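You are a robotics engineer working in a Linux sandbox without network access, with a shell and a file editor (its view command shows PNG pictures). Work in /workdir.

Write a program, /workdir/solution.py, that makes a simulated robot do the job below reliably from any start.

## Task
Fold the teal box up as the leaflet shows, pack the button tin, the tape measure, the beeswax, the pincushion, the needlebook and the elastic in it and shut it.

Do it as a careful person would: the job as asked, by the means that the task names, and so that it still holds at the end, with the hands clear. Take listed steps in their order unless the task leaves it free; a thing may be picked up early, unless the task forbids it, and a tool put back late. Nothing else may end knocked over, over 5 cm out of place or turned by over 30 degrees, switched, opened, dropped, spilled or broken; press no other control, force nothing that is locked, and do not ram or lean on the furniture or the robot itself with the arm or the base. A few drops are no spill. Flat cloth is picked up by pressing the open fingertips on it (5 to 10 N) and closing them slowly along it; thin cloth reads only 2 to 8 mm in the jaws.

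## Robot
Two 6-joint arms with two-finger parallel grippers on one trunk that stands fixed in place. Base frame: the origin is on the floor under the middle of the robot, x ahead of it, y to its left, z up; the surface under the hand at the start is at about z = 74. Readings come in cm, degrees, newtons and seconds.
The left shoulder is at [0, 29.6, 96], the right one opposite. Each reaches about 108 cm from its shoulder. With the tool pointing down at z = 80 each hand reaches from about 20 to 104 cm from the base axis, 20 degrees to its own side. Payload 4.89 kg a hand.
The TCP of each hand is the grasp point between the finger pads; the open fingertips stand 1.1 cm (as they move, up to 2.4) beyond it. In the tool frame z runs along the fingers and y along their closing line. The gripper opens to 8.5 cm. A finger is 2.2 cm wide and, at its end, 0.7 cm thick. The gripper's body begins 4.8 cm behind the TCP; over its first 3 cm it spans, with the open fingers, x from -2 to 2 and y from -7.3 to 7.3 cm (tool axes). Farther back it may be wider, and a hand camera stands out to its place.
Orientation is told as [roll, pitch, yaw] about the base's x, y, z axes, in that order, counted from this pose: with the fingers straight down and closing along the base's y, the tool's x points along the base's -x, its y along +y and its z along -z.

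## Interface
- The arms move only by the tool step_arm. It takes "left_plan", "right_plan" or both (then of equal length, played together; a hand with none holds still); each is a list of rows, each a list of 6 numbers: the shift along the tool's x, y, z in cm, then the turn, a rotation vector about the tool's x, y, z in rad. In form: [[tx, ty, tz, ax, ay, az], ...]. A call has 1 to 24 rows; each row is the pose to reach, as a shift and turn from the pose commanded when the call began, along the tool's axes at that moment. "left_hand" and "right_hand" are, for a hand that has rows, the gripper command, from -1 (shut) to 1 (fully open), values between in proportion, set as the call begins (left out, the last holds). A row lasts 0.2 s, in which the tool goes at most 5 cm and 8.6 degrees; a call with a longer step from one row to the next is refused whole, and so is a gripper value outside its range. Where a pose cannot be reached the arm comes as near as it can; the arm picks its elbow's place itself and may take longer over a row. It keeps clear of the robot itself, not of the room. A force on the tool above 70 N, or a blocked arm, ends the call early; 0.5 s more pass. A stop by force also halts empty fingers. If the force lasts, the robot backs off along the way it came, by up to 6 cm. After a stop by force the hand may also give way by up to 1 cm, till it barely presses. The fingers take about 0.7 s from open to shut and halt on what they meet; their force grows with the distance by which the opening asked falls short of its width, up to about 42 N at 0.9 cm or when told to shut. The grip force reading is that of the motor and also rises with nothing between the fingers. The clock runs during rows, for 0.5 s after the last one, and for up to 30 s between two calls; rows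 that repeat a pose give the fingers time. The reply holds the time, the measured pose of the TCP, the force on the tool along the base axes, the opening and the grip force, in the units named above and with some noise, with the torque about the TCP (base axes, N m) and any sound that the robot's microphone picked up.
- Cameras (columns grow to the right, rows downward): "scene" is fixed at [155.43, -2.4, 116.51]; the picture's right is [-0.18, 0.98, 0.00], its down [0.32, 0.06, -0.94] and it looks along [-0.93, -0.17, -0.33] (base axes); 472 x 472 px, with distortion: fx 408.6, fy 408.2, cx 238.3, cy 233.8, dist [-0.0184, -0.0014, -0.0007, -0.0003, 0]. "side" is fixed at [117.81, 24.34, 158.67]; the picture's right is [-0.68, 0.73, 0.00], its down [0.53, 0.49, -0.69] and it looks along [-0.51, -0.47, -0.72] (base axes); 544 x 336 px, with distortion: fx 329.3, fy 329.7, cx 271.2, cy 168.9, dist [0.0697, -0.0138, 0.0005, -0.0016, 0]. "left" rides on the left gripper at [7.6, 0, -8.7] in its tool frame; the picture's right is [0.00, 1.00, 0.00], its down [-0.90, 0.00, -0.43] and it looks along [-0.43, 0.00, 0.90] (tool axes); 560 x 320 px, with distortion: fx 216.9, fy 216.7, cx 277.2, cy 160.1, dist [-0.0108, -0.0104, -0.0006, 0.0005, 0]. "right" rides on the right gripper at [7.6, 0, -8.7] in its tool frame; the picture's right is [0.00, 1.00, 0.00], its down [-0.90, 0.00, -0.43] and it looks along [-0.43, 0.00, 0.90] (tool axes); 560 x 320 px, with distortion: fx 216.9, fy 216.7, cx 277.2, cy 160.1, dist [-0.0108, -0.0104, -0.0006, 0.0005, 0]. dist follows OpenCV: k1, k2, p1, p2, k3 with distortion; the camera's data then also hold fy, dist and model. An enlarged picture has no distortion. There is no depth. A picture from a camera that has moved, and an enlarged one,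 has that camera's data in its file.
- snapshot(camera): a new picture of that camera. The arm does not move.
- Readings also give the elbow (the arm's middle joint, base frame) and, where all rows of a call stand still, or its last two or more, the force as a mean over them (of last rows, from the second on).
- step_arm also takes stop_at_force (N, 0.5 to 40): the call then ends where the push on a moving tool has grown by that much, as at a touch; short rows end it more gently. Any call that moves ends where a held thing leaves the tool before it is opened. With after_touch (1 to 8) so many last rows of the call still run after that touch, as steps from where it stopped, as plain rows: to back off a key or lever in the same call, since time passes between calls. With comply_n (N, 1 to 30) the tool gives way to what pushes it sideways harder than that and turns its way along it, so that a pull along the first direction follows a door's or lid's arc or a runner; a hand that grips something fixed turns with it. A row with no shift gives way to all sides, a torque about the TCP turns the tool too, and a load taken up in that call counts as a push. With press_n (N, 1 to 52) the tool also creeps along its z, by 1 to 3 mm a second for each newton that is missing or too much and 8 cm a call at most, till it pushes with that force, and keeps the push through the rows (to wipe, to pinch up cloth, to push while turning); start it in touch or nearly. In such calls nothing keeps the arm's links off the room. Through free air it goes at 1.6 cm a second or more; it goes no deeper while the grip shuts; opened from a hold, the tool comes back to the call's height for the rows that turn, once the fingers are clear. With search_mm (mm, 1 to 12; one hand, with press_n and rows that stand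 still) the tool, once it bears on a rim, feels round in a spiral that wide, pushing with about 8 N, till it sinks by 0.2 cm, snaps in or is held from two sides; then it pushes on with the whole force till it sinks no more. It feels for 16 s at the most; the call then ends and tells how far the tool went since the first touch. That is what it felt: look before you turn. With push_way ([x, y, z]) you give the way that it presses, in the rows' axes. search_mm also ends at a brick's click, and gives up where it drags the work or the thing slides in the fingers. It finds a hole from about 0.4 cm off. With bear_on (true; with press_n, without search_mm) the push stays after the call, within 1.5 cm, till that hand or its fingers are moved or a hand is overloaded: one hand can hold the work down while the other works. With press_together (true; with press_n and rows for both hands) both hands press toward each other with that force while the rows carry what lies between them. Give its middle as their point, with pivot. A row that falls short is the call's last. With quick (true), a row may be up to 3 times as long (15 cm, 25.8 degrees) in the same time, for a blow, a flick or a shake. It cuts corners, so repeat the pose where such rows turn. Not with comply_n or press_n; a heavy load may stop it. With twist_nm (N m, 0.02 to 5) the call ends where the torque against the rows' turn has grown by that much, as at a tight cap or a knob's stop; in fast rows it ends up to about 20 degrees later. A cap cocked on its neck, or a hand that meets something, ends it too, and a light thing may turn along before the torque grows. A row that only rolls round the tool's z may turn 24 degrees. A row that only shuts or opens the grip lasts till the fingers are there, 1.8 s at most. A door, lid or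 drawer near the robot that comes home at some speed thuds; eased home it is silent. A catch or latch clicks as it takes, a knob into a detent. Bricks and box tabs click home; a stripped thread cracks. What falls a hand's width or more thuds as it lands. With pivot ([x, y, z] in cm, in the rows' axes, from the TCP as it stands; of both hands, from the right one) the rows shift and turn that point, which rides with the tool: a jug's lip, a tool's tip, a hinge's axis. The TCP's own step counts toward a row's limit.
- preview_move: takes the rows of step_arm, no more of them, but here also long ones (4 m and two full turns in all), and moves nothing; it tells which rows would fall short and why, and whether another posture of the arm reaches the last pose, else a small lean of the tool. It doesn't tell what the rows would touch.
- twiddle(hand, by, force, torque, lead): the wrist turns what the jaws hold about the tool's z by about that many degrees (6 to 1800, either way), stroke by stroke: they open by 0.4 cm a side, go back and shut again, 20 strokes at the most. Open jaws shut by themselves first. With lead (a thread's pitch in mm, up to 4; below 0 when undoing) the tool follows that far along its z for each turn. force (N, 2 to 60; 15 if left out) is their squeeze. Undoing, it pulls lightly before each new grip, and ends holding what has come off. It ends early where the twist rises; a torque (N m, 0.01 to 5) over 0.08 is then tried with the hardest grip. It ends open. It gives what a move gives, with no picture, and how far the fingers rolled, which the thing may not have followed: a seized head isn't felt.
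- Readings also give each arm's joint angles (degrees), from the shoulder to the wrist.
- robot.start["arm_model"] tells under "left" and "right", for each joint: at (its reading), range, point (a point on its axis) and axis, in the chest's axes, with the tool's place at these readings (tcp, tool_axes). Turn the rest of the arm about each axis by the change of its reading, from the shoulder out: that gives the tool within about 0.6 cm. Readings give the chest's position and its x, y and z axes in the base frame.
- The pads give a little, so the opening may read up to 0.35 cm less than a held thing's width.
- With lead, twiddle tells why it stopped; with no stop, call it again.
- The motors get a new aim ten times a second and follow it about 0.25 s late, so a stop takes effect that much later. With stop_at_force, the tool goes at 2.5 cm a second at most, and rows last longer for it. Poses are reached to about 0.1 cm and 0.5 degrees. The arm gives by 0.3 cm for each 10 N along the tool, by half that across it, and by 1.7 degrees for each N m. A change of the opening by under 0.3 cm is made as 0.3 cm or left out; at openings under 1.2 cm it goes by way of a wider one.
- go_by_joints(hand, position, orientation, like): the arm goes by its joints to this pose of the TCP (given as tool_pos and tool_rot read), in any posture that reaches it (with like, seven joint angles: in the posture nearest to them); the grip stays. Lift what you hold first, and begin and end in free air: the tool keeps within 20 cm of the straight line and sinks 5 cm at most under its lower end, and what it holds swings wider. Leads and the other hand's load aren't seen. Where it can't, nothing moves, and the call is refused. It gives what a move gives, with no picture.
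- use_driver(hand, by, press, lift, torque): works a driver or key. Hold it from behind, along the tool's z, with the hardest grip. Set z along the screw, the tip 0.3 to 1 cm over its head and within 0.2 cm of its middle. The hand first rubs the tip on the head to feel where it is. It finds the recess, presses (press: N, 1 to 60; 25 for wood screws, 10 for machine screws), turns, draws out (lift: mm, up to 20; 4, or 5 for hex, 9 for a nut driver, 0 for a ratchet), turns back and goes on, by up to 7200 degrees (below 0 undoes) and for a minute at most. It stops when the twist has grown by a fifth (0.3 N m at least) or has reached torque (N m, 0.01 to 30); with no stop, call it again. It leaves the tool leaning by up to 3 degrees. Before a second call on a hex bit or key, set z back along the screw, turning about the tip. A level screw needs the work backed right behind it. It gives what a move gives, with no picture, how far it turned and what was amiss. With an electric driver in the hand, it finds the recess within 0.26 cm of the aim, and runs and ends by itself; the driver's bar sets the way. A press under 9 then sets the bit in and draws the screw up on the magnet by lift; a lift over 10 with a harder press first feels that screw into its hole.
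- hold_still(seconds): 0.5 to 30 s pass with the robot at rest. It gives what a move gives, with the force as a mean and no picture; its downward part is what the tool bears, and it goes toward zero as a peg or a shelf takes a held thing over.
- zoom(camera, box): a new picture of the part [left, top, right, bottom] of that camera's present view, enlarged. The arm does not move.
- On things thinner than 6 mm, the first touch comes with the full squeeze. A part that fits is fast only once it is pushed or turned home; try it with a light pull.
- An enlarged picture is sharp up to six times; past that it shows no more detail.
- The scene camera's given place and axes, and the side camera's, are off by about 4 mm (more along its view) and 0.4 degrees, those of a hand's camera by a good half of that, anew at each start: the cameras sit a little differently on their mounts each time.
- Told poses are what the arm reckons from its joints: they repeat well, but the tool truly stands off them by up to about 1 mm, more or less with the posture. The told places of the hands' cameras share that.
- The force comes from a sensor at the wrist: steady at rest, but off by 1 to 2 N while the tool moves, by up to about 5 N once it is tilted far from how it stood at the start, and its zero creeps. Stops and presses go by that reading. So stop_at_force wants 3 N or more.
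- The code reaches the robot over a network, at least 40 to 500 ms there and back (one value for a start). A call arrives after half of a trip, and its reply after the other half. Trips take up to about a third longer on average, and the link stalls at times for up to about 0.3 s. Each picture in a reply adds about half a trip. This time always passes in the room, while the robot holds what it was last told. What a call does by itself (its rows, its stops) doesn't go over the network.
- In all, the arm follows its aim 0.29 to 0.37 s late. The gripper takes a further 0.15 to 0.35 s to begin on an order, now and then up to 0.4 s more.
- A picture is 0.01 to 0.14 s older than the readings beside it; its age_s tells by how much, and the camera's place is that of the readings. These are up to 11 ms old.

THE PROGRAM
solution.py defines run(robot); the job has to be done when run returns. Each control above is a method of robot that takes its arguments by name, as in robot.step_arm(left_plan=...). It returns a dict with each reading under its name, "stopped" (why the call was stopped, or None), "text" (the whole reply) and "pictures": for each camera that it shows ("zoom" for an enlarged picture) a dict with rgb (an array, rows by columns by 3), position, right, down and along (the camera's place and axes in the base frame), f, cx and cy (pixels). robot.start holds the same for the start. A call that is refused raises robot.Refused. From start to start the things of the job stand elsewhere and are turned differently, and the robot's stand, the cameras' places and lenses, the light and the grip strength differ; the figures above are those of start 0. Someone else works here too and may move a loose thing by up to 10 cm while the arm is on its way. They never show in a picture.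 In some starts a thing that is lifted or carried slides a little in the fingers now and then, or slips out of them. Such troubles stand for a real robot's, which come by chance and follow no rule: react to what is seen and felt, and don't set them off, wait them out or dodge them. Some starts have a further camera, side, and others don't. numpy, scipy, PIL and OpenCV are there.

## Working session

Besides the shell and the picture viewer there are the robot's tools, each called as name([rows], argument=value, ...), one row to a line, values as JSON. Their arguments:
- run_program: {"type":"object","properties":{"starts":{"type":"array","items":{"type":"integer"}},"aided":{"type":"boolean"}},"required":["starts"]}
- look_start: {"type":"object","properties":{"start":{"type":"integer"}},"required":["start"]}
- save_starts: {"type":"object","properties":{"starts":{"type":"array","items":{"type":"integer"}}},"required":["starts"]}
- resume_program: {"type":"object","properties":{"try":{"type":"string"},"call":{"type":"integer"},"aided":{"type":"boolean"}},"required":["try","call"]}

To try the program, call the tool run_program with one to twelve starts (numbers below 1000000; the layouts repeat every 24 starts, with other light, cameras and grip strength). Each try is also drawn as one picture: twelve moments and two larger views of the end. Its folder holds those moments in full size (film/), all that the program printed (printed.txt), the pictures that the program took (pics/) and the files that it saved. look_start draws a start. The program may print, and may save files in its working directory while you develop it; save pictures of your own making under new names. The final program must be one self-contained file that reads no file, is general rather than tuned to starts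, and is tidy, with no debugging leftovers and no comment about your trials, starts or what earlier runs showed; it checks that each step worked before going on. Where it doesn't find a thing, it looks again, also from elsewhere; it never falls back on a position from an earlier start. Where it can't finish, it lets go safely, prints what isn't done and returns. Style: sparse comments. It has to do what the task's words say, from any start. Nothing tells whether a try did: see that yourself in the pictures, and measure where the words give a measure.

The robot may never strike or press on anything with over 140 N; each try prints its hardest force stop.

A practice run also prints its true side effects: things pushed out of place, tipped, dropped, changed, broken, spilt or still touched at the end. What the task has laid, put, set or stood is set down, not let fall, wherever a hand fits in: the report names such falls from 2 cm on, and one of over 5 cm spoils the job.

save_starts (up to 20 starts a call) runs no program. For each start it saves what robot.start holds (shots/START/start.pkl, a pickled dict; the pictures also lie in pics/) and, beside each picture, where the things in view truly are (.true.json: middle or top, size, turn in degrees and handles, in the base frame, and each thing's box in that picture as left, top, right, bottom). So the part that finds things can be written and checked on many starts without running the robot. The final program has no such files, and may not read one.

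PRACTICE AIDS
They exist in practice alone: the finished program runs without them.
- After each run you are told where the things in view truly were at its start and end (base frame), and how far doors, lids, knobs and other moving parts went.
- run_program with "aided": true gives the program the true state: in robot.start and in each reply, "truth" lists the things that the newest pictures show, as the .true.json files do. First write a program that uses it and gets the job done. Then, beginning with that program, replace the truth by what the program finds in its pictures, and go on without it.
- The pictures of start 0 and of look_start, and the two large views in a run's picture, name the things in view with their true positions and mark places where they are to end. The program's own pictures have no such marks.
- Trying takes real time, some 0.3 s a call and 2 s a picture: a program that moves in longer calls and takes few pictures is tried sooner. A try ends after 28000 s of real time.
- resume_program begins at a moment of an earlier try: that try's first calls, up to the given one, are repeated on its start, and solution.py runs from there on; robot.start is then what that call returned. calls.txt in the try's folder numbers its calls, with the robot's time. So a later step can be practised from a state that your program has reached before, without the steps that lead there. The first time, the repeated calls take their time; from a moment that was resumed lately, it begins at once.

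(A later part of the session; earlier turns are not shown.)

```bash
cd /workdir && wc -l dev/*.py && cat mk.sh fin.sh sum.sh vw.sh
```

```text
    78 dev/aid.py
    22 dev/col.py
   248 dev/core.py
    49 dev/dbg.py
    30 dev/e1.py
    32 dev/e2.py
    27 dev/e3.py
    27 dev/e4.py
     4 dev/ed.py
    13 dev/emb.py
   412 dev/eyes.py
    78 dev/fake.py
    17 dev/fake2.py
    14 dev/geo.py
   767 dev/job.py
    22 dev/k1.py
    19 dev/k2.py
    16 dev/k3.py
     7 dev/k4.py
    12 dev/k5.py
    19 dev/k6.py
     7 dev/k7.py
     9 dev/k8.py
    21 dev/k9.py
    48 dev/kin.py
    46 dev/lay.py
    50 dev/lay2.py
    78 dev/lib.py
    19 dev/mont.py
   240 dev/ops.py
    11 dev/room.py
     3 dev/ss.py
    20 dev/t1.py
    21 dev/t10.py
    21 dev/t11.py
    12 dev/t12.py
    10 dev/t13.py
    28 dev/t2.py
    21 dev/t3.py
     9 dev/t4.py
     7 dev/t5.py
     6 dev/t6.py
    26 dev/t7.py
    30 dev/t8.py
    27 dev/t9.py
    28 dev/things.py
    22 dev/tl.py
     7 dev/vl.py
     9 dev/x1.py
     8 dev/x2.py
    16 dev/x3.py
    15 dev/x4.py
     2 dev/x5.py
    15 dev/x6.py
  2805 total
#!/bin/bash
cd /workdir; cat dev/core.py dev/things.py dev/eyes.py dev/job.py dev/aid.py dev/ss.py dev/$1.py > solution.py; python3 -m py_compile solution.py
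#!/bin/bash
cd /workdir; python3 - <<'P'
import re
s=''.join(open('dev/%s.py'%n).read() for n in ('core','things','eyes','job'))
s=re.sub(r'; (dbg\(|self\.note|self\.wrong|self\.scores).*','',s)
open('solution.py','w').write(s)
P
python3 -m py_compile solution.py && python3 -m pyflakes solution.py 2>/dev/null; wc -l solution.py
#!/bin/bash
for d in /workdir/runs/$1_*; do echo "== $(basename $d) $(tail -1 $d/calls.txt | cut -d' ' -f1-3)"; [ -f $d/log.txt ] && grep -v 'click\|^[0-9]* things\| ground \| gripped \| [lr] \(shut\|pulled\|pushed\|seat\|height\|set\|lid60\|in\|flap\) \|^[0-9]* t[0-9]*  \|left the tool..$' $d/log.txt | cut -c1-170 | head -${2:-14}; [ -f $d/log.txt ] || cut -c1-170 $d/printed.txt | head -${2:-14}; done
#!/bin/bash
# montage of the latest run's v*.png : vw.sh cols width [first last]
cd /workdir; python3 - "$@" <<'P'
import sys; sys.path.insert(0,'dev')
from tl import *
d=sorted(glob.glob('runs/*'))[-1]; F=sorted(glob.glob(d+'/v*.png')); a=[int(x) for x in sys.argv[1:]]
if len(a)>2: F=[f for f in F if a[2]<=int(f[-7:-4])<=a[3]]
mont([cv2.imread(f) for f in F],a[0],'dev/a.png',a[1])
P
```

```bash
cd /workdir && cat dev/core.py
```

```text
"""Folds the teal mailer box, packs the six sewing things in it and shuts the lid.

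Lengths are in cm and angles in degrees. The box's frame has its origin on the mat under the middle of the
floor, x toward the front wall and y to the left. The table's frame has its origin at the mat's near left corner.
"""
import re
from collections import namedtuple
from functools import partial

import cv2
import numpy as np
from scipy.spatial.transform import Rotation

HANDS = ('left', 'right')
OTHER = {'left': 'right', 'right': 'left'}
OUTWARD = {'left': 1, 'right': -1}
EX, EY, EZ = np.eye(3)
DOWN = np.diag([-1.0, 1.0, -1.0])
CARD = 0.3
TIP = 2.35
FINGER = 0.6
GIVE = 0.05
OPEN = 8.4


class Trouble(Exception):
    pass


def sind(a):
    return np.sin(np.radians(a))


def cosd(a):
    return np.cos(np.radians(a))


def wrap(a, period=360):
    return (a + period / 2) % period - period / 2


def heading(v):
    return float(np.degrees(np.arctan2(v[1], v[0])))


def turn(axis, degrees):
    return Rotation.from_rotvec(np.radians(degrees) * np.asarray(axis, float)).as_matrix()


def rotvec(R):
    return Rotation.from_matrix(R).as_rotvec()


def attitude(yaw=0.0, lean=0.0, toward=EY):
    """Fingers down, turned by yaw, with the wrist leaning toward a level direction."""
    return turn(np.cross(EZ, toward), lean) @ turn(EZ, yaw) @ DOWN


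def yaw_and_tilt(R):
    q = Rotation.from_matrix(R @ DOWN).as_quat()
    yaw = 2 * np.degrees(np.arctan2(q[2], q[3]))
    return yaw, np.degrees(rotvec(turn(EZ, -yaw) @ R @ DOWN))


def apart(one, other, distance, angle):
    return np.linalg.norm(one[0] - other[0]) > distance or np.linalg.norm(rotvec(one[1].T @ other[1])) > np.radians(angle)


def tip_reach(width):
    """How far the fingertips stand beyond the TCP at an opening."""
    return float(np.interp(width, [0, 2, 4, 6, 7.5, 8.5], [2.35, 2.36, 2.19, 1.85, 1.45, 1.08]))


class Frame:
    def __init__(self, origin, yaw):
        self.origin, self.yaw = np.array(origin, float), float(yaw)
        self.axes = turn(EZ, yaw)

    def world(self, p):
        return self.origin + np.asarray(p, float) @ self.axes.T

    def local(self, p):
        return (np.asarray(p, float) - self.origin) @ self.axes

    def pose(self, point, R, offset=(0, 0, TIP)):
        """The TCP pose that puts the tool's point `offset` at `point` with attitude R."""
        R = self.axes @ R
        return self.world(point) - R @ np.asarray(offset, float), R


class Chain:
    """One arm's kinematics, in the base frame."""
    JOINTS = [0, 1, 3, 4, 5, 6]

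    def __init__(self, start, hand):
        model = start['arm_model'][hand]
        chest, axes = np.array(start['chest position']), np.array(start['chest axes'])
        self.at, self.range, points, directions = (np.array(model[k], float)[self.JOINTS]
                                                   for k in ('at', 'range', 'point', 'axis'))
        self.points, self.directions = chest + points @ axes, directions @ axes
        self.sense = np.sign(self.directions[0, 2])
        self.tool = chest + np.array(model['tcp']) @ axes, (np.array(model['tool_axes']) @ axes).T

    def forward(self, q):
        R, t, points, directions = np.eye(3), np.zeros(3), [], []
        for point, direction, by in zip(self.points, self.directions, q - self.at):
            points.append(R @ point + t)
            directions.append(R @ direction)
            Q = turn(directions[-1], by)
            R, t = Q @ R, Q @ (t - points[-1]) + points[-1]
        return R @ self.tool[0] + t, R @ self.tool[1], np.array(points), np.array(directions)

    def solve(self, pose):
        """The joint angles for a pose, or None if it is out of reach."""
        q = self.at.copy()
        q[0] += self.sense * wrap(heading(pose[0] - self.points[0]) - heading(self.tool[0] - self.points[0]))
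        q[5] = wrap(q[0] - self.sense * yaw_and_tilt(pose[1])[0])
        stretched = 0
        for _ in range(60):
            p, R, points, directions = self.forward(q)
            miss = np.r_[pose[0] - p, 30 * rotvec(pose[1] @ R.T)]
            if np.linalg.norm(miss) < 0.05:
                q[5] = wrap(q[5])
                return q
            J = np.c_[np.cross(directions, p - points), 30 * directions].T
            miss *= min(1, 10 / np.linalg.norm(miss))
            q += np.degrees(np.linalg.solve(J.T @ J + 0.5 * np.eye(6), J.T @ miss))
            q[:5] = np.clip(q[:5], *self.range[:5].T)
            stretched += q[2] < 6
            if stretched > 3:
                break
        return None

    def reach(self, pose):
        """The joint angles for a pose that leaves the joints some play, or None."""
        q = self.solve(pose)
        return q if q is not None and q[2] > 13 and abs(q[5]) < self.range[5, 1] - 1.5 else None


class Arms:
    def __init__(self, robot):
        self.robot, self.reply = robot, robot.start
        self.chains = {h: Chain(robot.start, h) for h in HANDS}
        self.aim = {h: self.pose(h) for h in HANDS}
        self.heard = ''

    def pose(self, hand):
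        R = Rotation.from_euler('xyz', self.reply[hand + '_tool_rot'], degrees=True).as_matrix()
        return np.array(self.reply[hand + '_tool_pos'], float), R @ DOWN

    def tip(self, hand, offset=(0, 0, TIP)):
        p, R = self.pose(hand)
        return p + R @ np.asarray(offset, float)

    def force(self, hand):
        return np.array(self.reply[hand + '_ft_force'], float)

    def width(self, hand):
        return self.reply[hand + '_grip_width']

    def rows(self, hand, way, step, swing):
        rows, (p, R) = [], self.aim[hand]
        for q, Q in way:
            w = np.degrees(rotvec(R.T @ Q))
            n = max(1, int(np.ceil(max(np.linalg.norm(q - p) / step, np.linalg.norm(w) / swing) - 1e-6)))
            rows += [(p + (q - p) * i / n, R @ turn(w, i / n)) for i in range(1, n + 1)]
            p, R = q, Q
        return rows

    def play(self, rows, options):
        plans = {}
        for hand, poses in rows.items():
            p, R = self.aim[hand]
            plans[hand + '_plan'] = [np.r_[R.T @ (q - p), rotvec(R.T @ Q)].tolist() for q, Q in poses]
        self.reply = self.robot.step_arm(**plans, **options)
        self.heard += ' '.join(re.findall(r'heard:.*', self.reply['text']))
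        stopped = self.reply['stopped']
        for hand, poses in rows.items():
            if f'{hand} hand out of reach' in self.reply['text'] and apart(self.pose(hand), poses[-1], 1.2, 4):
                stopped = stopped or f'the {hand} hand fell short'
        for hand, poses in rows.items():
            p, R = self.pose(hand) if stopped else poses[-1]
            self.aim[hand] = p, poses[-1][1] if stopped and 'as was asked' in stopped else R
        return stopped

    def move(self, ways, step=4.0, swing=7.5, rest=0, grip=None, carrying=False, **options):
        """Plays the ways (lists of TCP poses) of one or both hands; says whether a wanted touch ended them."""
        for hand, width in (grip or {}).items():
            options[hand + '_hand'] = float(np.clip(width / 4.25 - 1, -1, 1))
        ways = {h: list(way) + [way[-1]] * rest for h, way in ways.items()}
        for _ in range(40):
            rows = {h: self.rows(h, way, step, swing) for h, way in ways.items()}
            count = max(map(len, rows.values()))
            rows = {h: r + [r[-1]] * (count - len(r)) for h, r in rows.items()}
            done = min(count, 24)
            stopped = self.play({h: r[:done] for h, r in rows.items()}, options)
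            if stopped and 'left the tool' in stopped and not carrying:
                # Card that slides between the fingers counts as a lost hold; the way goes on.
                row = re.search(r'stopped in row (\d+)', self.reply['text'])
                done = min(int(row.group(1)), count) - 1 if row else 0
            elif stopped and 'as was asked' in stopped:
                return True
            elif stopped:
                raise Trouble(stopped)
            if done == count:
                return False
            ways = {h: r[done:] for h, r in rows.items()}
        raise Trouble('the arm keeps stopping')

    def go(self, hand, *way, grip=None, **options):
        return self.move({hand: way or [self.aim[hand]]}, grip=None if grip is None else {hand: grip}, **options)

    def across(self, hand, start, end):
        """The straight way between two poses or, where the arm or its wrist cannot follow that, the way of the joints."""
        chain = self.chains[hand]
        a, b = chain.solve(start), chain.solve(end)
        if b is None:
            raise Trouble('a place is out of reach')
        if a is None:
            a = np.array(self.reply[hand + '_joint angles'])[Chain.JOINTS]
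        first, last = (np.hstack([p, *yaw_and_tilt(R)]) for p, R in (start, end))
        roughly = first[3] + chain.sense * (b[0] - b[5] - a[0] + a[5])
        last[3] = roughly + wrap(last[3] - roughly)
        n = int(max(np.linalg.norm((last - first)[:3]) / 3.9, np.linalg.norm((last - first)[3:]) / 7.3)) + 1
        way = [(s[:3], turn(EZ, s[3]) @ turn(s[4:], 1) @ DOWN) for s in np.linspace(first, last, n + 1)[1:]]
        if abs(last[3] - first[3]) < 200 and all(chain.reach(pose) is not None for pose in way[1:-1:2]):
            return way
        shares = np.linspace(0, 1, n + 2)[1:-1]
        poses = [chain.forward(a + (b - a) * t)[:2] for t in shares]
        return [(np.r_[p[:2], first[2] + (last[2] - first[2]) * t], R) for t, (p, R) in zip(shares, poses)] + [end]

    def settle(self, hand):
        """In free air: takes the measured pose for the commanded one, if they have drifted apart."""
        drifted = apart(self.pose(hand), self.aim[hand], 0.15, 0.8)
        if drifted:
            self.aim[hand] = self.pose(hand)
        return drifted

    def shifted(self, hand, by):
        p, R = self.aim[hand]
        return p + by, R

    def feel(self, hand, by, force=4.0, step=0.3, **options):
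        """Moves until a touch; says whether there was one."""
        return self.go(hand, self.shifted(hand, by), step=step, stop_at_force=force, **options)

    def wait(self, seconds):
        self.reply = self.robot.hold_still(seconds=seconds)
```

```bash
cd /workdir && sed -n 1,420p dev/job.py
```

```text
def slant(angle):
    """The direction that leans from upright toward the box's front."""
    return np.array([sind(angle), 0, cosd(angle)])


def on_lid(wall, lid, short):
    """A point on the lid's outer face, so far short of the flap, for the back wall's angle and the lid's slant."""
    return np.array([-8.65, 0, 0.15]) + 5.3 * slant(wall - 90) + (16.3 - short) * slant(lid) + 0.15 * slant(lid - 90)


class Job:
    def __init__(self, robot):
        self.arms = Arms(robot)
        self.eyes = Eyes(robot)
        self.workplace = self.front_hand = self.holding = None
        self.headroom = 13.0

    @property
    def table(self):
        return self.eyes.table

    @property
    def box(self):
        return self.eyes.box

    @property
    def angle(self):
        return self.eyes.angles

    # Moving about

    def over(self, hand, pose, height=None):
        """The way up, across and down to a pose."""
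        (p, R), (q, Q) = self.arms.aim[hand], pose
        z = self.table.origin[2] + (height or self.headroom)
        up, above = (np.r_[p[:2], max(z, p[2])], R), (np.r_[q[:2], max(z, q[2])], Q)
        return [up] * int(z > p[2]) + self.arms.across(hand, up, above) + [pose] * int(z > q[2])

    def travel(self, hand, pose, height=None, **options):
        if self.holding and self.holding[0] == hand:
            self.release()
        self.arms.go(hand, *self.over(hand, pose, height), **options)
        if self.arms.settle(hand):
            self.arms.go(hand, pose)

    def lift_off(self, hand, by=3.0):
        self.arms.go(hand, self.arms.shifted(hand, by * EZ), step=1.5)

    def hover(self, hand, place, R, height=0.0, **options):
        """Takes a hand to a place over the table, or as far toward it as the arm reaches."""
        p, R = self.table.pose(place, R, (0, 0, 0))
        for _ in range(12):
            if self.arms.chains[hand].reach((p + max(0, height - place[2]) * EZ, R)) is not None:
                break
            p -= 2 * self.table.axes @ EX
        self.travel(hand, (p, R), height, **options)

    def park(self, hand, x=-8.0, y=13.0, z=22.0, **options):
        """Takes a hand up beside the box, keeping the forearm over the mat."""
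        p = self.table.local(self.box.origin) + [x, y * OUTWARD[hand], z]
        p[1] = max(p[1], 13 - MAT[1])
        self.hover(hand, p, attitude(), **options)

    def look(self, hand, x=-8.0):
        for place in ((x, 8, 22), (x - 4, 14, 28), (x + 6, 10, 28)):
            self.park(hand, *place, grip=OPEN)
            if self.eyes.follow(self.eyes.shot(hand)):
                return
        raise Trouble('lost sight of the box')

    def bear(self, hand, pose_at, force):
        """Presses down with shut fingers and leaves the push on."""
        arms = self.arms
        zero = arms.force(hand)
        arms.go(hand, pose_at(-0.45), step=0.4)
        f = arms.force(hand) - zero
        if f[2] < 4:
            raise Trouble('nothing under the fingers to hold')
        arms.go(hand, arms.shifted(hand, np.r_[f[:2] * 0.025 * force / f[2], (f[2] - force) * 0.04]), step=0.4)
        arms.go(hand, press_n=force, push_way=(-arms.aim[hand][1][2]).tolist(), bear_on=True); dbg(self, hand, 'hold', 2)

    def hold(self, hand, x, y, force=32.0):
        """Holds the card down on the mat."""
        s = OUTWARD[hand]
        if not self.in_place(2.0):
            self.place_blank()
        if self.holding == (hand, x, y) and self.arms.force(hand)[2] > force - 12:
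            return
        if self.holding and self.holding[0] != hand or self.box.local(self.arms.aim[OTHER[hand]][0])[1] * s > -7:
            self.park(OTHER[hand], x - 5)

        def pose_at(z):
            return self.box.pose([x, y * s, CARD + z], attitude(-90 * s, 22, s * EY), (1.1, 0, TIP))

        self.travel(hand, pose_at(0.5), grip=0)
        self.holding = hand, x, y
        self.bear(hand, pose_at, force)

    def release(self):
        if self.holding:
            hand, self.holding = self.holding[0], None
            self.lift_off(hand, 4)
            self.arms.aim[hand] = self.arms.pose(hand)

    def back_off(self, hands=HANDS, height=None):
        """Takes the hands up and away from whatever they touch, the one that holds the box last."""
        holder, self.holding = self.holding and self.holding[0], None
        for hand in sorted(hands, key=lambda h: h == holder):
            self.arms.aim[hand] = self.arms.pose(hand)
            if self.arms.width(hand) > 0.4:
                self.arms.go(hand, grip=self.arms.width(hand) + 1.0, rest=3)
            self.lift_off(hand, max(0.5, self.table.origin[2] + (height or self.headroom) - self.arms.aim[hand][0][2]))
            self.arms.settle(hand)

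    def ensure(self, what, done, action, hand, x=-8.0, tries=4):
        """Repeats an action until the pictures show that it has worked."""
        for attempt in range(tries):
            if done():
                return
            try:
                action(attempt)
            except Trouble as trouble:
                print(f'{what}: {trouble}')
                self.back_off()
                self.park(OTHER[hand], x)
            self.look(hand, x)
        if not done():
            raise Trouble(f'could not {what}')

    # Placing the blank

    def get_bearings(self):
        arms = self.arms
        for yaw in (0, 60, -60):
            arms.move({h: [(arms.aim[h][0], attitude(yaw * OUTWARD[h]))] for h in HANDS})
            if self.eyes.get_bearings([self.eyes.shot(camera) for camera in ('scene', *HANDS)]):
                return
        raise Trouble('could not find the blank on its mat')

    def view_blank(self):
        """Pictures of the flat blank that agree with each other, from four sides."""
        for _ in range(3):
            x, pictures = self.table.local(self.box.origin)[0], []
            for hand, place, yaw in (('left', [x - 8, 2, 30], 0), ('right', [x + 4, -22, 30], 0),
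                                     ('left', [x - 8, -3, 26], -90), ('right', [x - 4, -26, 28], 90)):
                self.hover(hand, place, attitude(yaw), 26 if yaw else 34, grip=OPEN)
                pictures.append(self.eyes.shot(hand))
            if self.eyes.find_blank(pictures) and self.eyes.calibrate(pictures):
                return pictures
        raise Trouble('the pictures of the blank disagree')

    def feel_height(self):
        self.park('right', 4)
        R = turn(EZ, self.table.yaw - self.box.yaw) @ attitude(0, 10, EY)
        self.travel('left', self.box.pose([-17, 5, 2.0], R, (0, FINGER, TIP)), grip=0)
        if not self.arms.feel('left', -3.5 * EZ):
            raise Trouble('could not feel the table')
        height = self.arms.tip('left', (0, FINGER, TIP))[2] - CARD; dbg(self, 'left', 'height %.2f seen %.2f' % (height, self.box.origin[2]))
        self.lift_off('left')
        return height

    def survey(self):
        self.get_bearings()
        pictures = self.view_blank()
        self.eyes.calibrate(pictures, self.feel_height())
        far = self.table.world([MAT[0], -MAT[1] / 2, 0])
        self.front_hand = min(HANDS, key=lambda h: np.linalg.norm(self.arms.chains[h].points[0] - far))
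        # The blank is worked along the mat's free side, as near as leaves room for a hand behind the lid's flap.
        behind = self.table.world([36.2 - 34.6, -8.5, 0])
        self.workplace = Frame(self.table.world([36.2 + np.clip(25.2 - behind[0], 0, 4), -8.5, 0]), self.table.yaw)

    def slide(self):
        """Drags the blank over the mat under two fingertips."""
        arms, box, goal = self.arms, self.box, self.workplace
        shift, by = goal.origin - box.origin, wrap(goal.yaw - box.yaw)
        front, back, y = (10, -17, 5) if self.angle['left side'] < 20 else (3, -22, -1)
        spots = {self.front_hand: [front, y], OTHER[self.front_hand]: [back, y]}
        spots['right'][1] = np.clip(19 - MAT[1] - self.table.local(box.world([spots['right'][0], 0, 0]))[1], -abs(y), abs(y))

        def pose(hand, frame, z):
            R = turn(EZ, self.table.yaw - box.yaw) @ attitude(0, 20 if hand == 'left' else 5, EY)
            return frame.pose([*spots[hand], z], R, (0, FINGER * (hand == 'left'), TIP))

        self.park(self.front_hand, 4)
        for hand in reversed(spots):
            self.travel(hand, pose(hand, box, 1.2), grip=0)
        arms.move({h: [pose(h, box, CARD - 0.4)] for h in HANDS}, step=0.5); dbg(self, 'left', 'slide', 2); dbg(self, 'right', 'slide', 2)
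        frames = [Frame(box.origin + shift * t, box.yaw + by * t) for t in np.linspace(0, 1.04, 16)]
        ways = {h: [pose(h, f, CARD - 0.4) for f in frames] for h in HANDS}
        for way in ways.values():
            # The card lags a little behind the fingers.
            last = way[-1][0] - way[-3][0]
            way.append((way[-1][0] + 0.4 * last / max(np.linalg.norm(last), 0.08), way[-1][1]))
        arms.move(ways, rest=1)
        arms.move({h: [arms.shifted(h, 3 * EZ)] for h in HANDS}, step=1.5)
        self.eyes.box = goal
        self.park(self.front_hand, 4)

    def in_place(self, slack=1.0):
        off = self.workplace.local(self.box.origin) / slack
        return -0.7 < off[0] < 1.2 and -0.7 < off[1] < 1.1 and abs(wrap(self.box.yaw - self.table.yaw)) < 2.5 * slack

    def place_blank(self):
        for slack in (1.0, 1.0, 1.0, 1.5, 2.0):
            if self.in_place(slack):
                return
            self.slide()
            self.look(OTHER[self.front_hand], -14)
        if not self.in_place(2.0):
            raise Trouble('the blank does not follow the fingers')

    # Folding

    def catch_edge(self, hand, at, length, out, push, clear):
        """Stands a finger on the mat and presses it against a panel's edge; gives its height, the edge's place and the give.

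        A panel that already stands up a little offers no edge, and gives None.
        """
        arms, box = self.arms, self.box
        zero = arms.force(hand)
        for v in (-0.1, -0.4):
            # Tilted, so that only one of the two fingertips meets the mat.
            p, R = at(length + clear, v)
            Q = R @ turn(EX, 4)
            arms.go(hand, (p + TIP * (R - Q)[:, 2], Q), step=0.3)
            f = (arms.force(hand) - zero)[2]
            if f > 2.0:
                v += 0.03 * f + 0.02
                break
        if v > 0.27:
            raise Trouble('the finger came down on the card')
        u = length - 0.4
        for first in (True, False, False, False):
            arms.go(hand, *[(arms.aim[hand][0] + 0.3 * EZ, Q), at(length + clear - 0.2, v)] * first, at(u, v), step=0.3)
            f = (arms.force(hand) - zero) @ box.axes @ out
            if f > push - 1.5:
                give = (arms.pose(hand)[0] - at(u, v)[0]) @ box.axes @ out; dbg(self, hand, 'edge v %.2f shift %.2f' % (v, u + give - length), 2)
                return v, u + give - length, give
            u -= GIVE * (push - f)
        return None

    def lift_edge(self, hand, at, length, out, push=12.0, clear=0.8):
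        """Lifts a flat panel by friction on its edge and lets it spring back part of the way."""
        self.travel(hand, at(length + clear, 0.8), grip=0)
        caught = self.catch_edge(hand, at, length, out, push, clear)
        if not caught:
            return
        v, shift, give = caught
        up = [at(shift + (length - give) * cosd(a), v + length * sind(a)) for a in range(4, 61, 4)]
        back = [at(shift + (length + r) * cosd(a), v + length * sind(a)) for a, r in ((52, -0.2), (44, 0), (36, 0.4), (30, 1.6))]
        self.arms.go(hand, *up, *back, step=1)

    def fold_panel(self, hand, name, hinge, out, length, angle, yaw=0.0, dwell=0.0):
        """Lifts a panel and pushes it over to `angle` by its outer face, which leaves a crease."""
        arms, box = self.arms, self.box
        hinge = np.r_[hinge, 0.0]
        nail = TIP * EZ - FINGER * attitude(yaw).T @ out
        r, now = length - 1.15, self.angle[name]

        def at(u, v, lean=0.0):
            return box.pose(hinge + u * out + v * EZ, attitude(yaw, lean, out), nail)

        def shove(a):
            if a < 90:
                return at(length * cosd(a) + 0.15 * sind(a), length * sind(a) - 1.0)
            return at(r * cosd(a) + 0.15 * sind(a), 0.15 + r * sind(a) - 0.15 * cosd(a), (a - 90) / 5)

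        first = max(22, min(now, 90) - 15)
        if now < 30:
            self.lift_edge(hand, at, length, out)
        else:
            self.travel(hand, at(length + 1.0, length + 1.0), grip=0)
        self.eyes.expect(name, 0.58 * angle)
        arms.go(hand, at(length + 1.0, max(1.0, length * sind(first) - 1.0)),
                *map(shove, np.arange(first, angle, 8)), shove(angle), step=1.2, rest=1); dbg(self, hand, 'fold', 2)
        if dwell:
            arms.wait(dwell)
        arms.go(hand, *map(shove, np.linspace(angle, 55, 7)), at(length, length + 2), step=2)

    def stretch(self, hand, point, R=DOWN):
        """The further lean toward the robot that a hand needs to work at a point of the box."""
        for lean in range(0, 25, 2):
            if self.arms.chains[hand].reach(self.box.pose(point, turn(EY, -lean) @ R)) is not None:
                return turn(EY, -lean)
        raise Trouble('the box is out of reach')

    def start_ear(self, hand, end, now):
        """Turns an ear part of the way between the jaws, which keep its wall from tipping in and its tip off the floor."""
        arms, box, s = self.arms, self.box, OUTWARD[hand]
        root = np.array([8.35 * end, 9.65 * s, 0.0])
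        stretch = self.stretch(hand, root + [3 * end, 2 * s, 8])

        def at(angle, z=1.7, lean=9.0):
            wall, ear = turn(EX, -s * lean), turn(EZ, -s * end * angle)
            return box.pose(root + wall @ ear @ [3.4 * end, 0, z], wall @ ear @ stretch @ DOWN)

        first = now if now > 4 else -18
        self.travel(hand, at(first, 2.2, 2), 10, grip=6.4)
        arms.go(hand, at(first, lean=5), grip=1.4, rest=3)
        arms.go(hand, at(first + 5), grip=0.8, rest=2)
        arms.go(hand, *map(at, np.arange(first + 10, 70, 6)), *map(at, range(60, 35, -7))); dbg(self, hand, 'turned', 2)
        arms.go(hand, at(39), at(39), at(39, 7.5), grip=3.4, step=1.5)

    def fold_ear(self, hand, end, pinch):
        """Sweeps an ear round with one finger and pinches it flat against its side wall."""
        arms, box, s = self.arms, self.box, OUTWARD[hand]
        root, span = np.array([8.35 * end, 9.65 * s, 0.0]), 7.0

        def at(along, inward, width=span, z=2.3):
            point = root + [end * along, -s * inward, z]
            return box.pose(point, self.stretch(hand, point + 4 * EZ) @ DOWN, (0, 0, tip_reach(width)))

        def sweep(a):
            # The finger rises as it goes, which carries the ear's tip over the slots in the floor.
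            back = 0.75 * np.interp(a, [70, 110], [1, 0])
            return at(4.2 * cosd(a) + 1.1 * sind(a), 4.2 * sind(a) - back - span / 2, z=np.interp(a, [40, 110], [2.8, 3.8]))

        self.travel(hand, sweep(0), 10, grip=span)
        if arms.go(hand, *map(sweep, range(10, 131, 10)), at(-3.6, -0.2, z=3.2), step=1.5, stop_at_force=12):
            raise Trouble('the ear is caught')
        arms.go(hand, at(-3.6, 0.4, pinch), grip=pinch, rest=5); dbg(self, hand, 'pinched', 2)
        arms.go(hand, *[arms.aim[hand]] * 3, at(-3.6, 1.3, 3.3), at(-3.6, 1.3, 3.3, z=8.0), grip=3.3, step=1.2)

    def fold_side(self, hand):
        side, s = f'{hand} side', OUTWARD[hand]
        ears = {1: f'{hand} front ear', -1: f'{hand} back ear'}

        def wall(attempt):
            self.hold(OTHER[hand], 0, 4.5)
            self.fold_panel(hand, side, [0, 9.65 * s], s * EY, 5.35, min(168, 161 + 4 * attempt), dwell=3 + 3 * attempt)

        def turn_in(attempt):
            self.hold(OTHER[hand], 0, 4.5)
            for end, ear in ears.items():
                now = self.angle[ear]
                if now < 78:
                    self.eyes.expect(ear, 90)
                    if now < 30:
                        self.start_ear(hand, end, now)
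                    self.fold_ear(hand, end, 1.4 - 0.2 * attempt)

        self.ensure(f'fold up the {side}', lambda: self.angle[side] > 80, wall, hand)
        self.ensure(f'turn in the {hand} ears', lambda: all(self.angle[e] >= 78 for e in ears.values()), turn_in, hand)

    def lift_front(self, hand):
        def at(u, v):
            return self.box.pose([8.65 + u + 1.1, 0, v], attitude())

        self.lift_edge(hand, at, 5.5, EX, clear=2.3)
        self.eyes.expect('front wall', 29)
        self.arms.go(hand, at(7.5, 4), at(7.5, 11))

    def tuck_front(self, hand):
        """Pushes the front wall up with one finger, rolls the inner wall over with the other and pinches it home."""
        arms, box = self.arms, self.box
        yaw = -90 * OUTWARD[hand]
        outward = attitude(yaw).T @ EX

        def at(x, z, width, lean=0.0):
            return box.pose([x, 0, z], attitude(yaw, lean, EX), outward * width / 2 + tip_reach(width) * EZ)

        def wall(a):
            return at(8.65 + 4.4 * cosd(a) + 0.15 * sind(a), 0.15 + 4.4 * sind(a) - 0.15 * cosd(a), 8.0,
                      np.interp(a, [30, 80], [25, 42]))

        self.travel(hand, at(15.5, 1.2, 8.0, 25), grip=8.0)
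        arms.go(hand, *map(wall, range(20, 91, 10)), step=1.2)
        arms.go(hand, at(9.0, 4.55, 6.4, 42), grip=6.4, rest=2)
        arms.go(hand, at(9.0, 4.55, 4.8, 42), grip=4.8, rest=2)
        arms.go(hand, at(8.8, 4.5, 4.8, 15), at(8.8, 4.4, 4.8), swing=5)
        arms.go(hand, at(8.8, 3.3, 4.8), step=0.4); dbg(self, hand, 'down', 2)
        for width, z in ((3.7, 2.6), (2.8, 2.2)):
            arms.go(hand, at(8.9, z, width), grip=width, rest=3)
        arms.go(hand, at(8.85, 0.9, 2.8), step=0.4); dbg(self, hand, 'low', 2)
        x = 8.85
        for _ in range(4):
            arms.go(hand, at(x, 0.9, arms.width(hand) - 0.4), grip=0, rest=5); dbg(self, hand, 'shut', 1)
            if arms.width(hand) < 1.15:
                break
            # The tabs drag on the floor: pulling out and up works them toward their slots.
            width = arms.width(hand) - 0.5
            arms.go(hand, at(x + 0.35, 1.1, width, 3), at(x + 0.65, 1.3, width, 6), at(x + 1.05, 1.5, width, 9),
                    step=0.1, swing=1.0, rest=5); dbg(self, hand, 'pulled', 1)
            arms.go(hand, at(x + 0.5, 1.2, arms.width(hand)), step=0.3, rest=2)
            x = box.local(arms.tip(hand))[0] + arms.width(hand) / 2
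            arms.go(hand, at(x, 0.9, arms.width(hand)), grip=arms.width(hand) + 0.5, rest=3)
        else:
            raise Trouble('the tabs did not reach their slots')
        arms.go(hand, at(x + 0.1, 0.5, 1.0), step=0.2, rest=4); dbg(self, hand, 'pushed', 1)
        for name in ('front wall', 'wall top', 'inner wall'):
            self.eyes.expect(name, 90)
        arms.go(hand, grip=3.5, rest=3)
        self.lift_off(hand, 7)

    def seat_front(self, hand):
        R = attitude(-90 * OUTWARD[hand])
        self.travel(hand, self.box.pose([8.3, 0, 6.4], R), grip=0)
        zero = self.arms.force(hand)
        self.arms.go(hand, self.box.pose([8.3, 0, 4.6], R), step=0.4, rest=4); dbg(self, hand, 'seat', 1)
        if (self.arms.force(hand) - zero)[2] < 8:
            raise Trouble('the front wall gave way')
        self.lift_off(hand)

    def fold_front(self):
        hand = self.front_hand

        def holding(step):
            def action(attempt):
                self.hold(OTHER[hand], -3.3, 4.5, 44)
                step(attempt)
            return action

        def crease(attempt):
            self.fold_panel(hand, 'wall top', [14.1, 0], EX, 5.65, 160, -90 * OUTWARD[hand], 2 + 3 * attempt)

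        def roll(_):
            if self.angle['front wall'] < 18:
                self.lift_front(hand)
```

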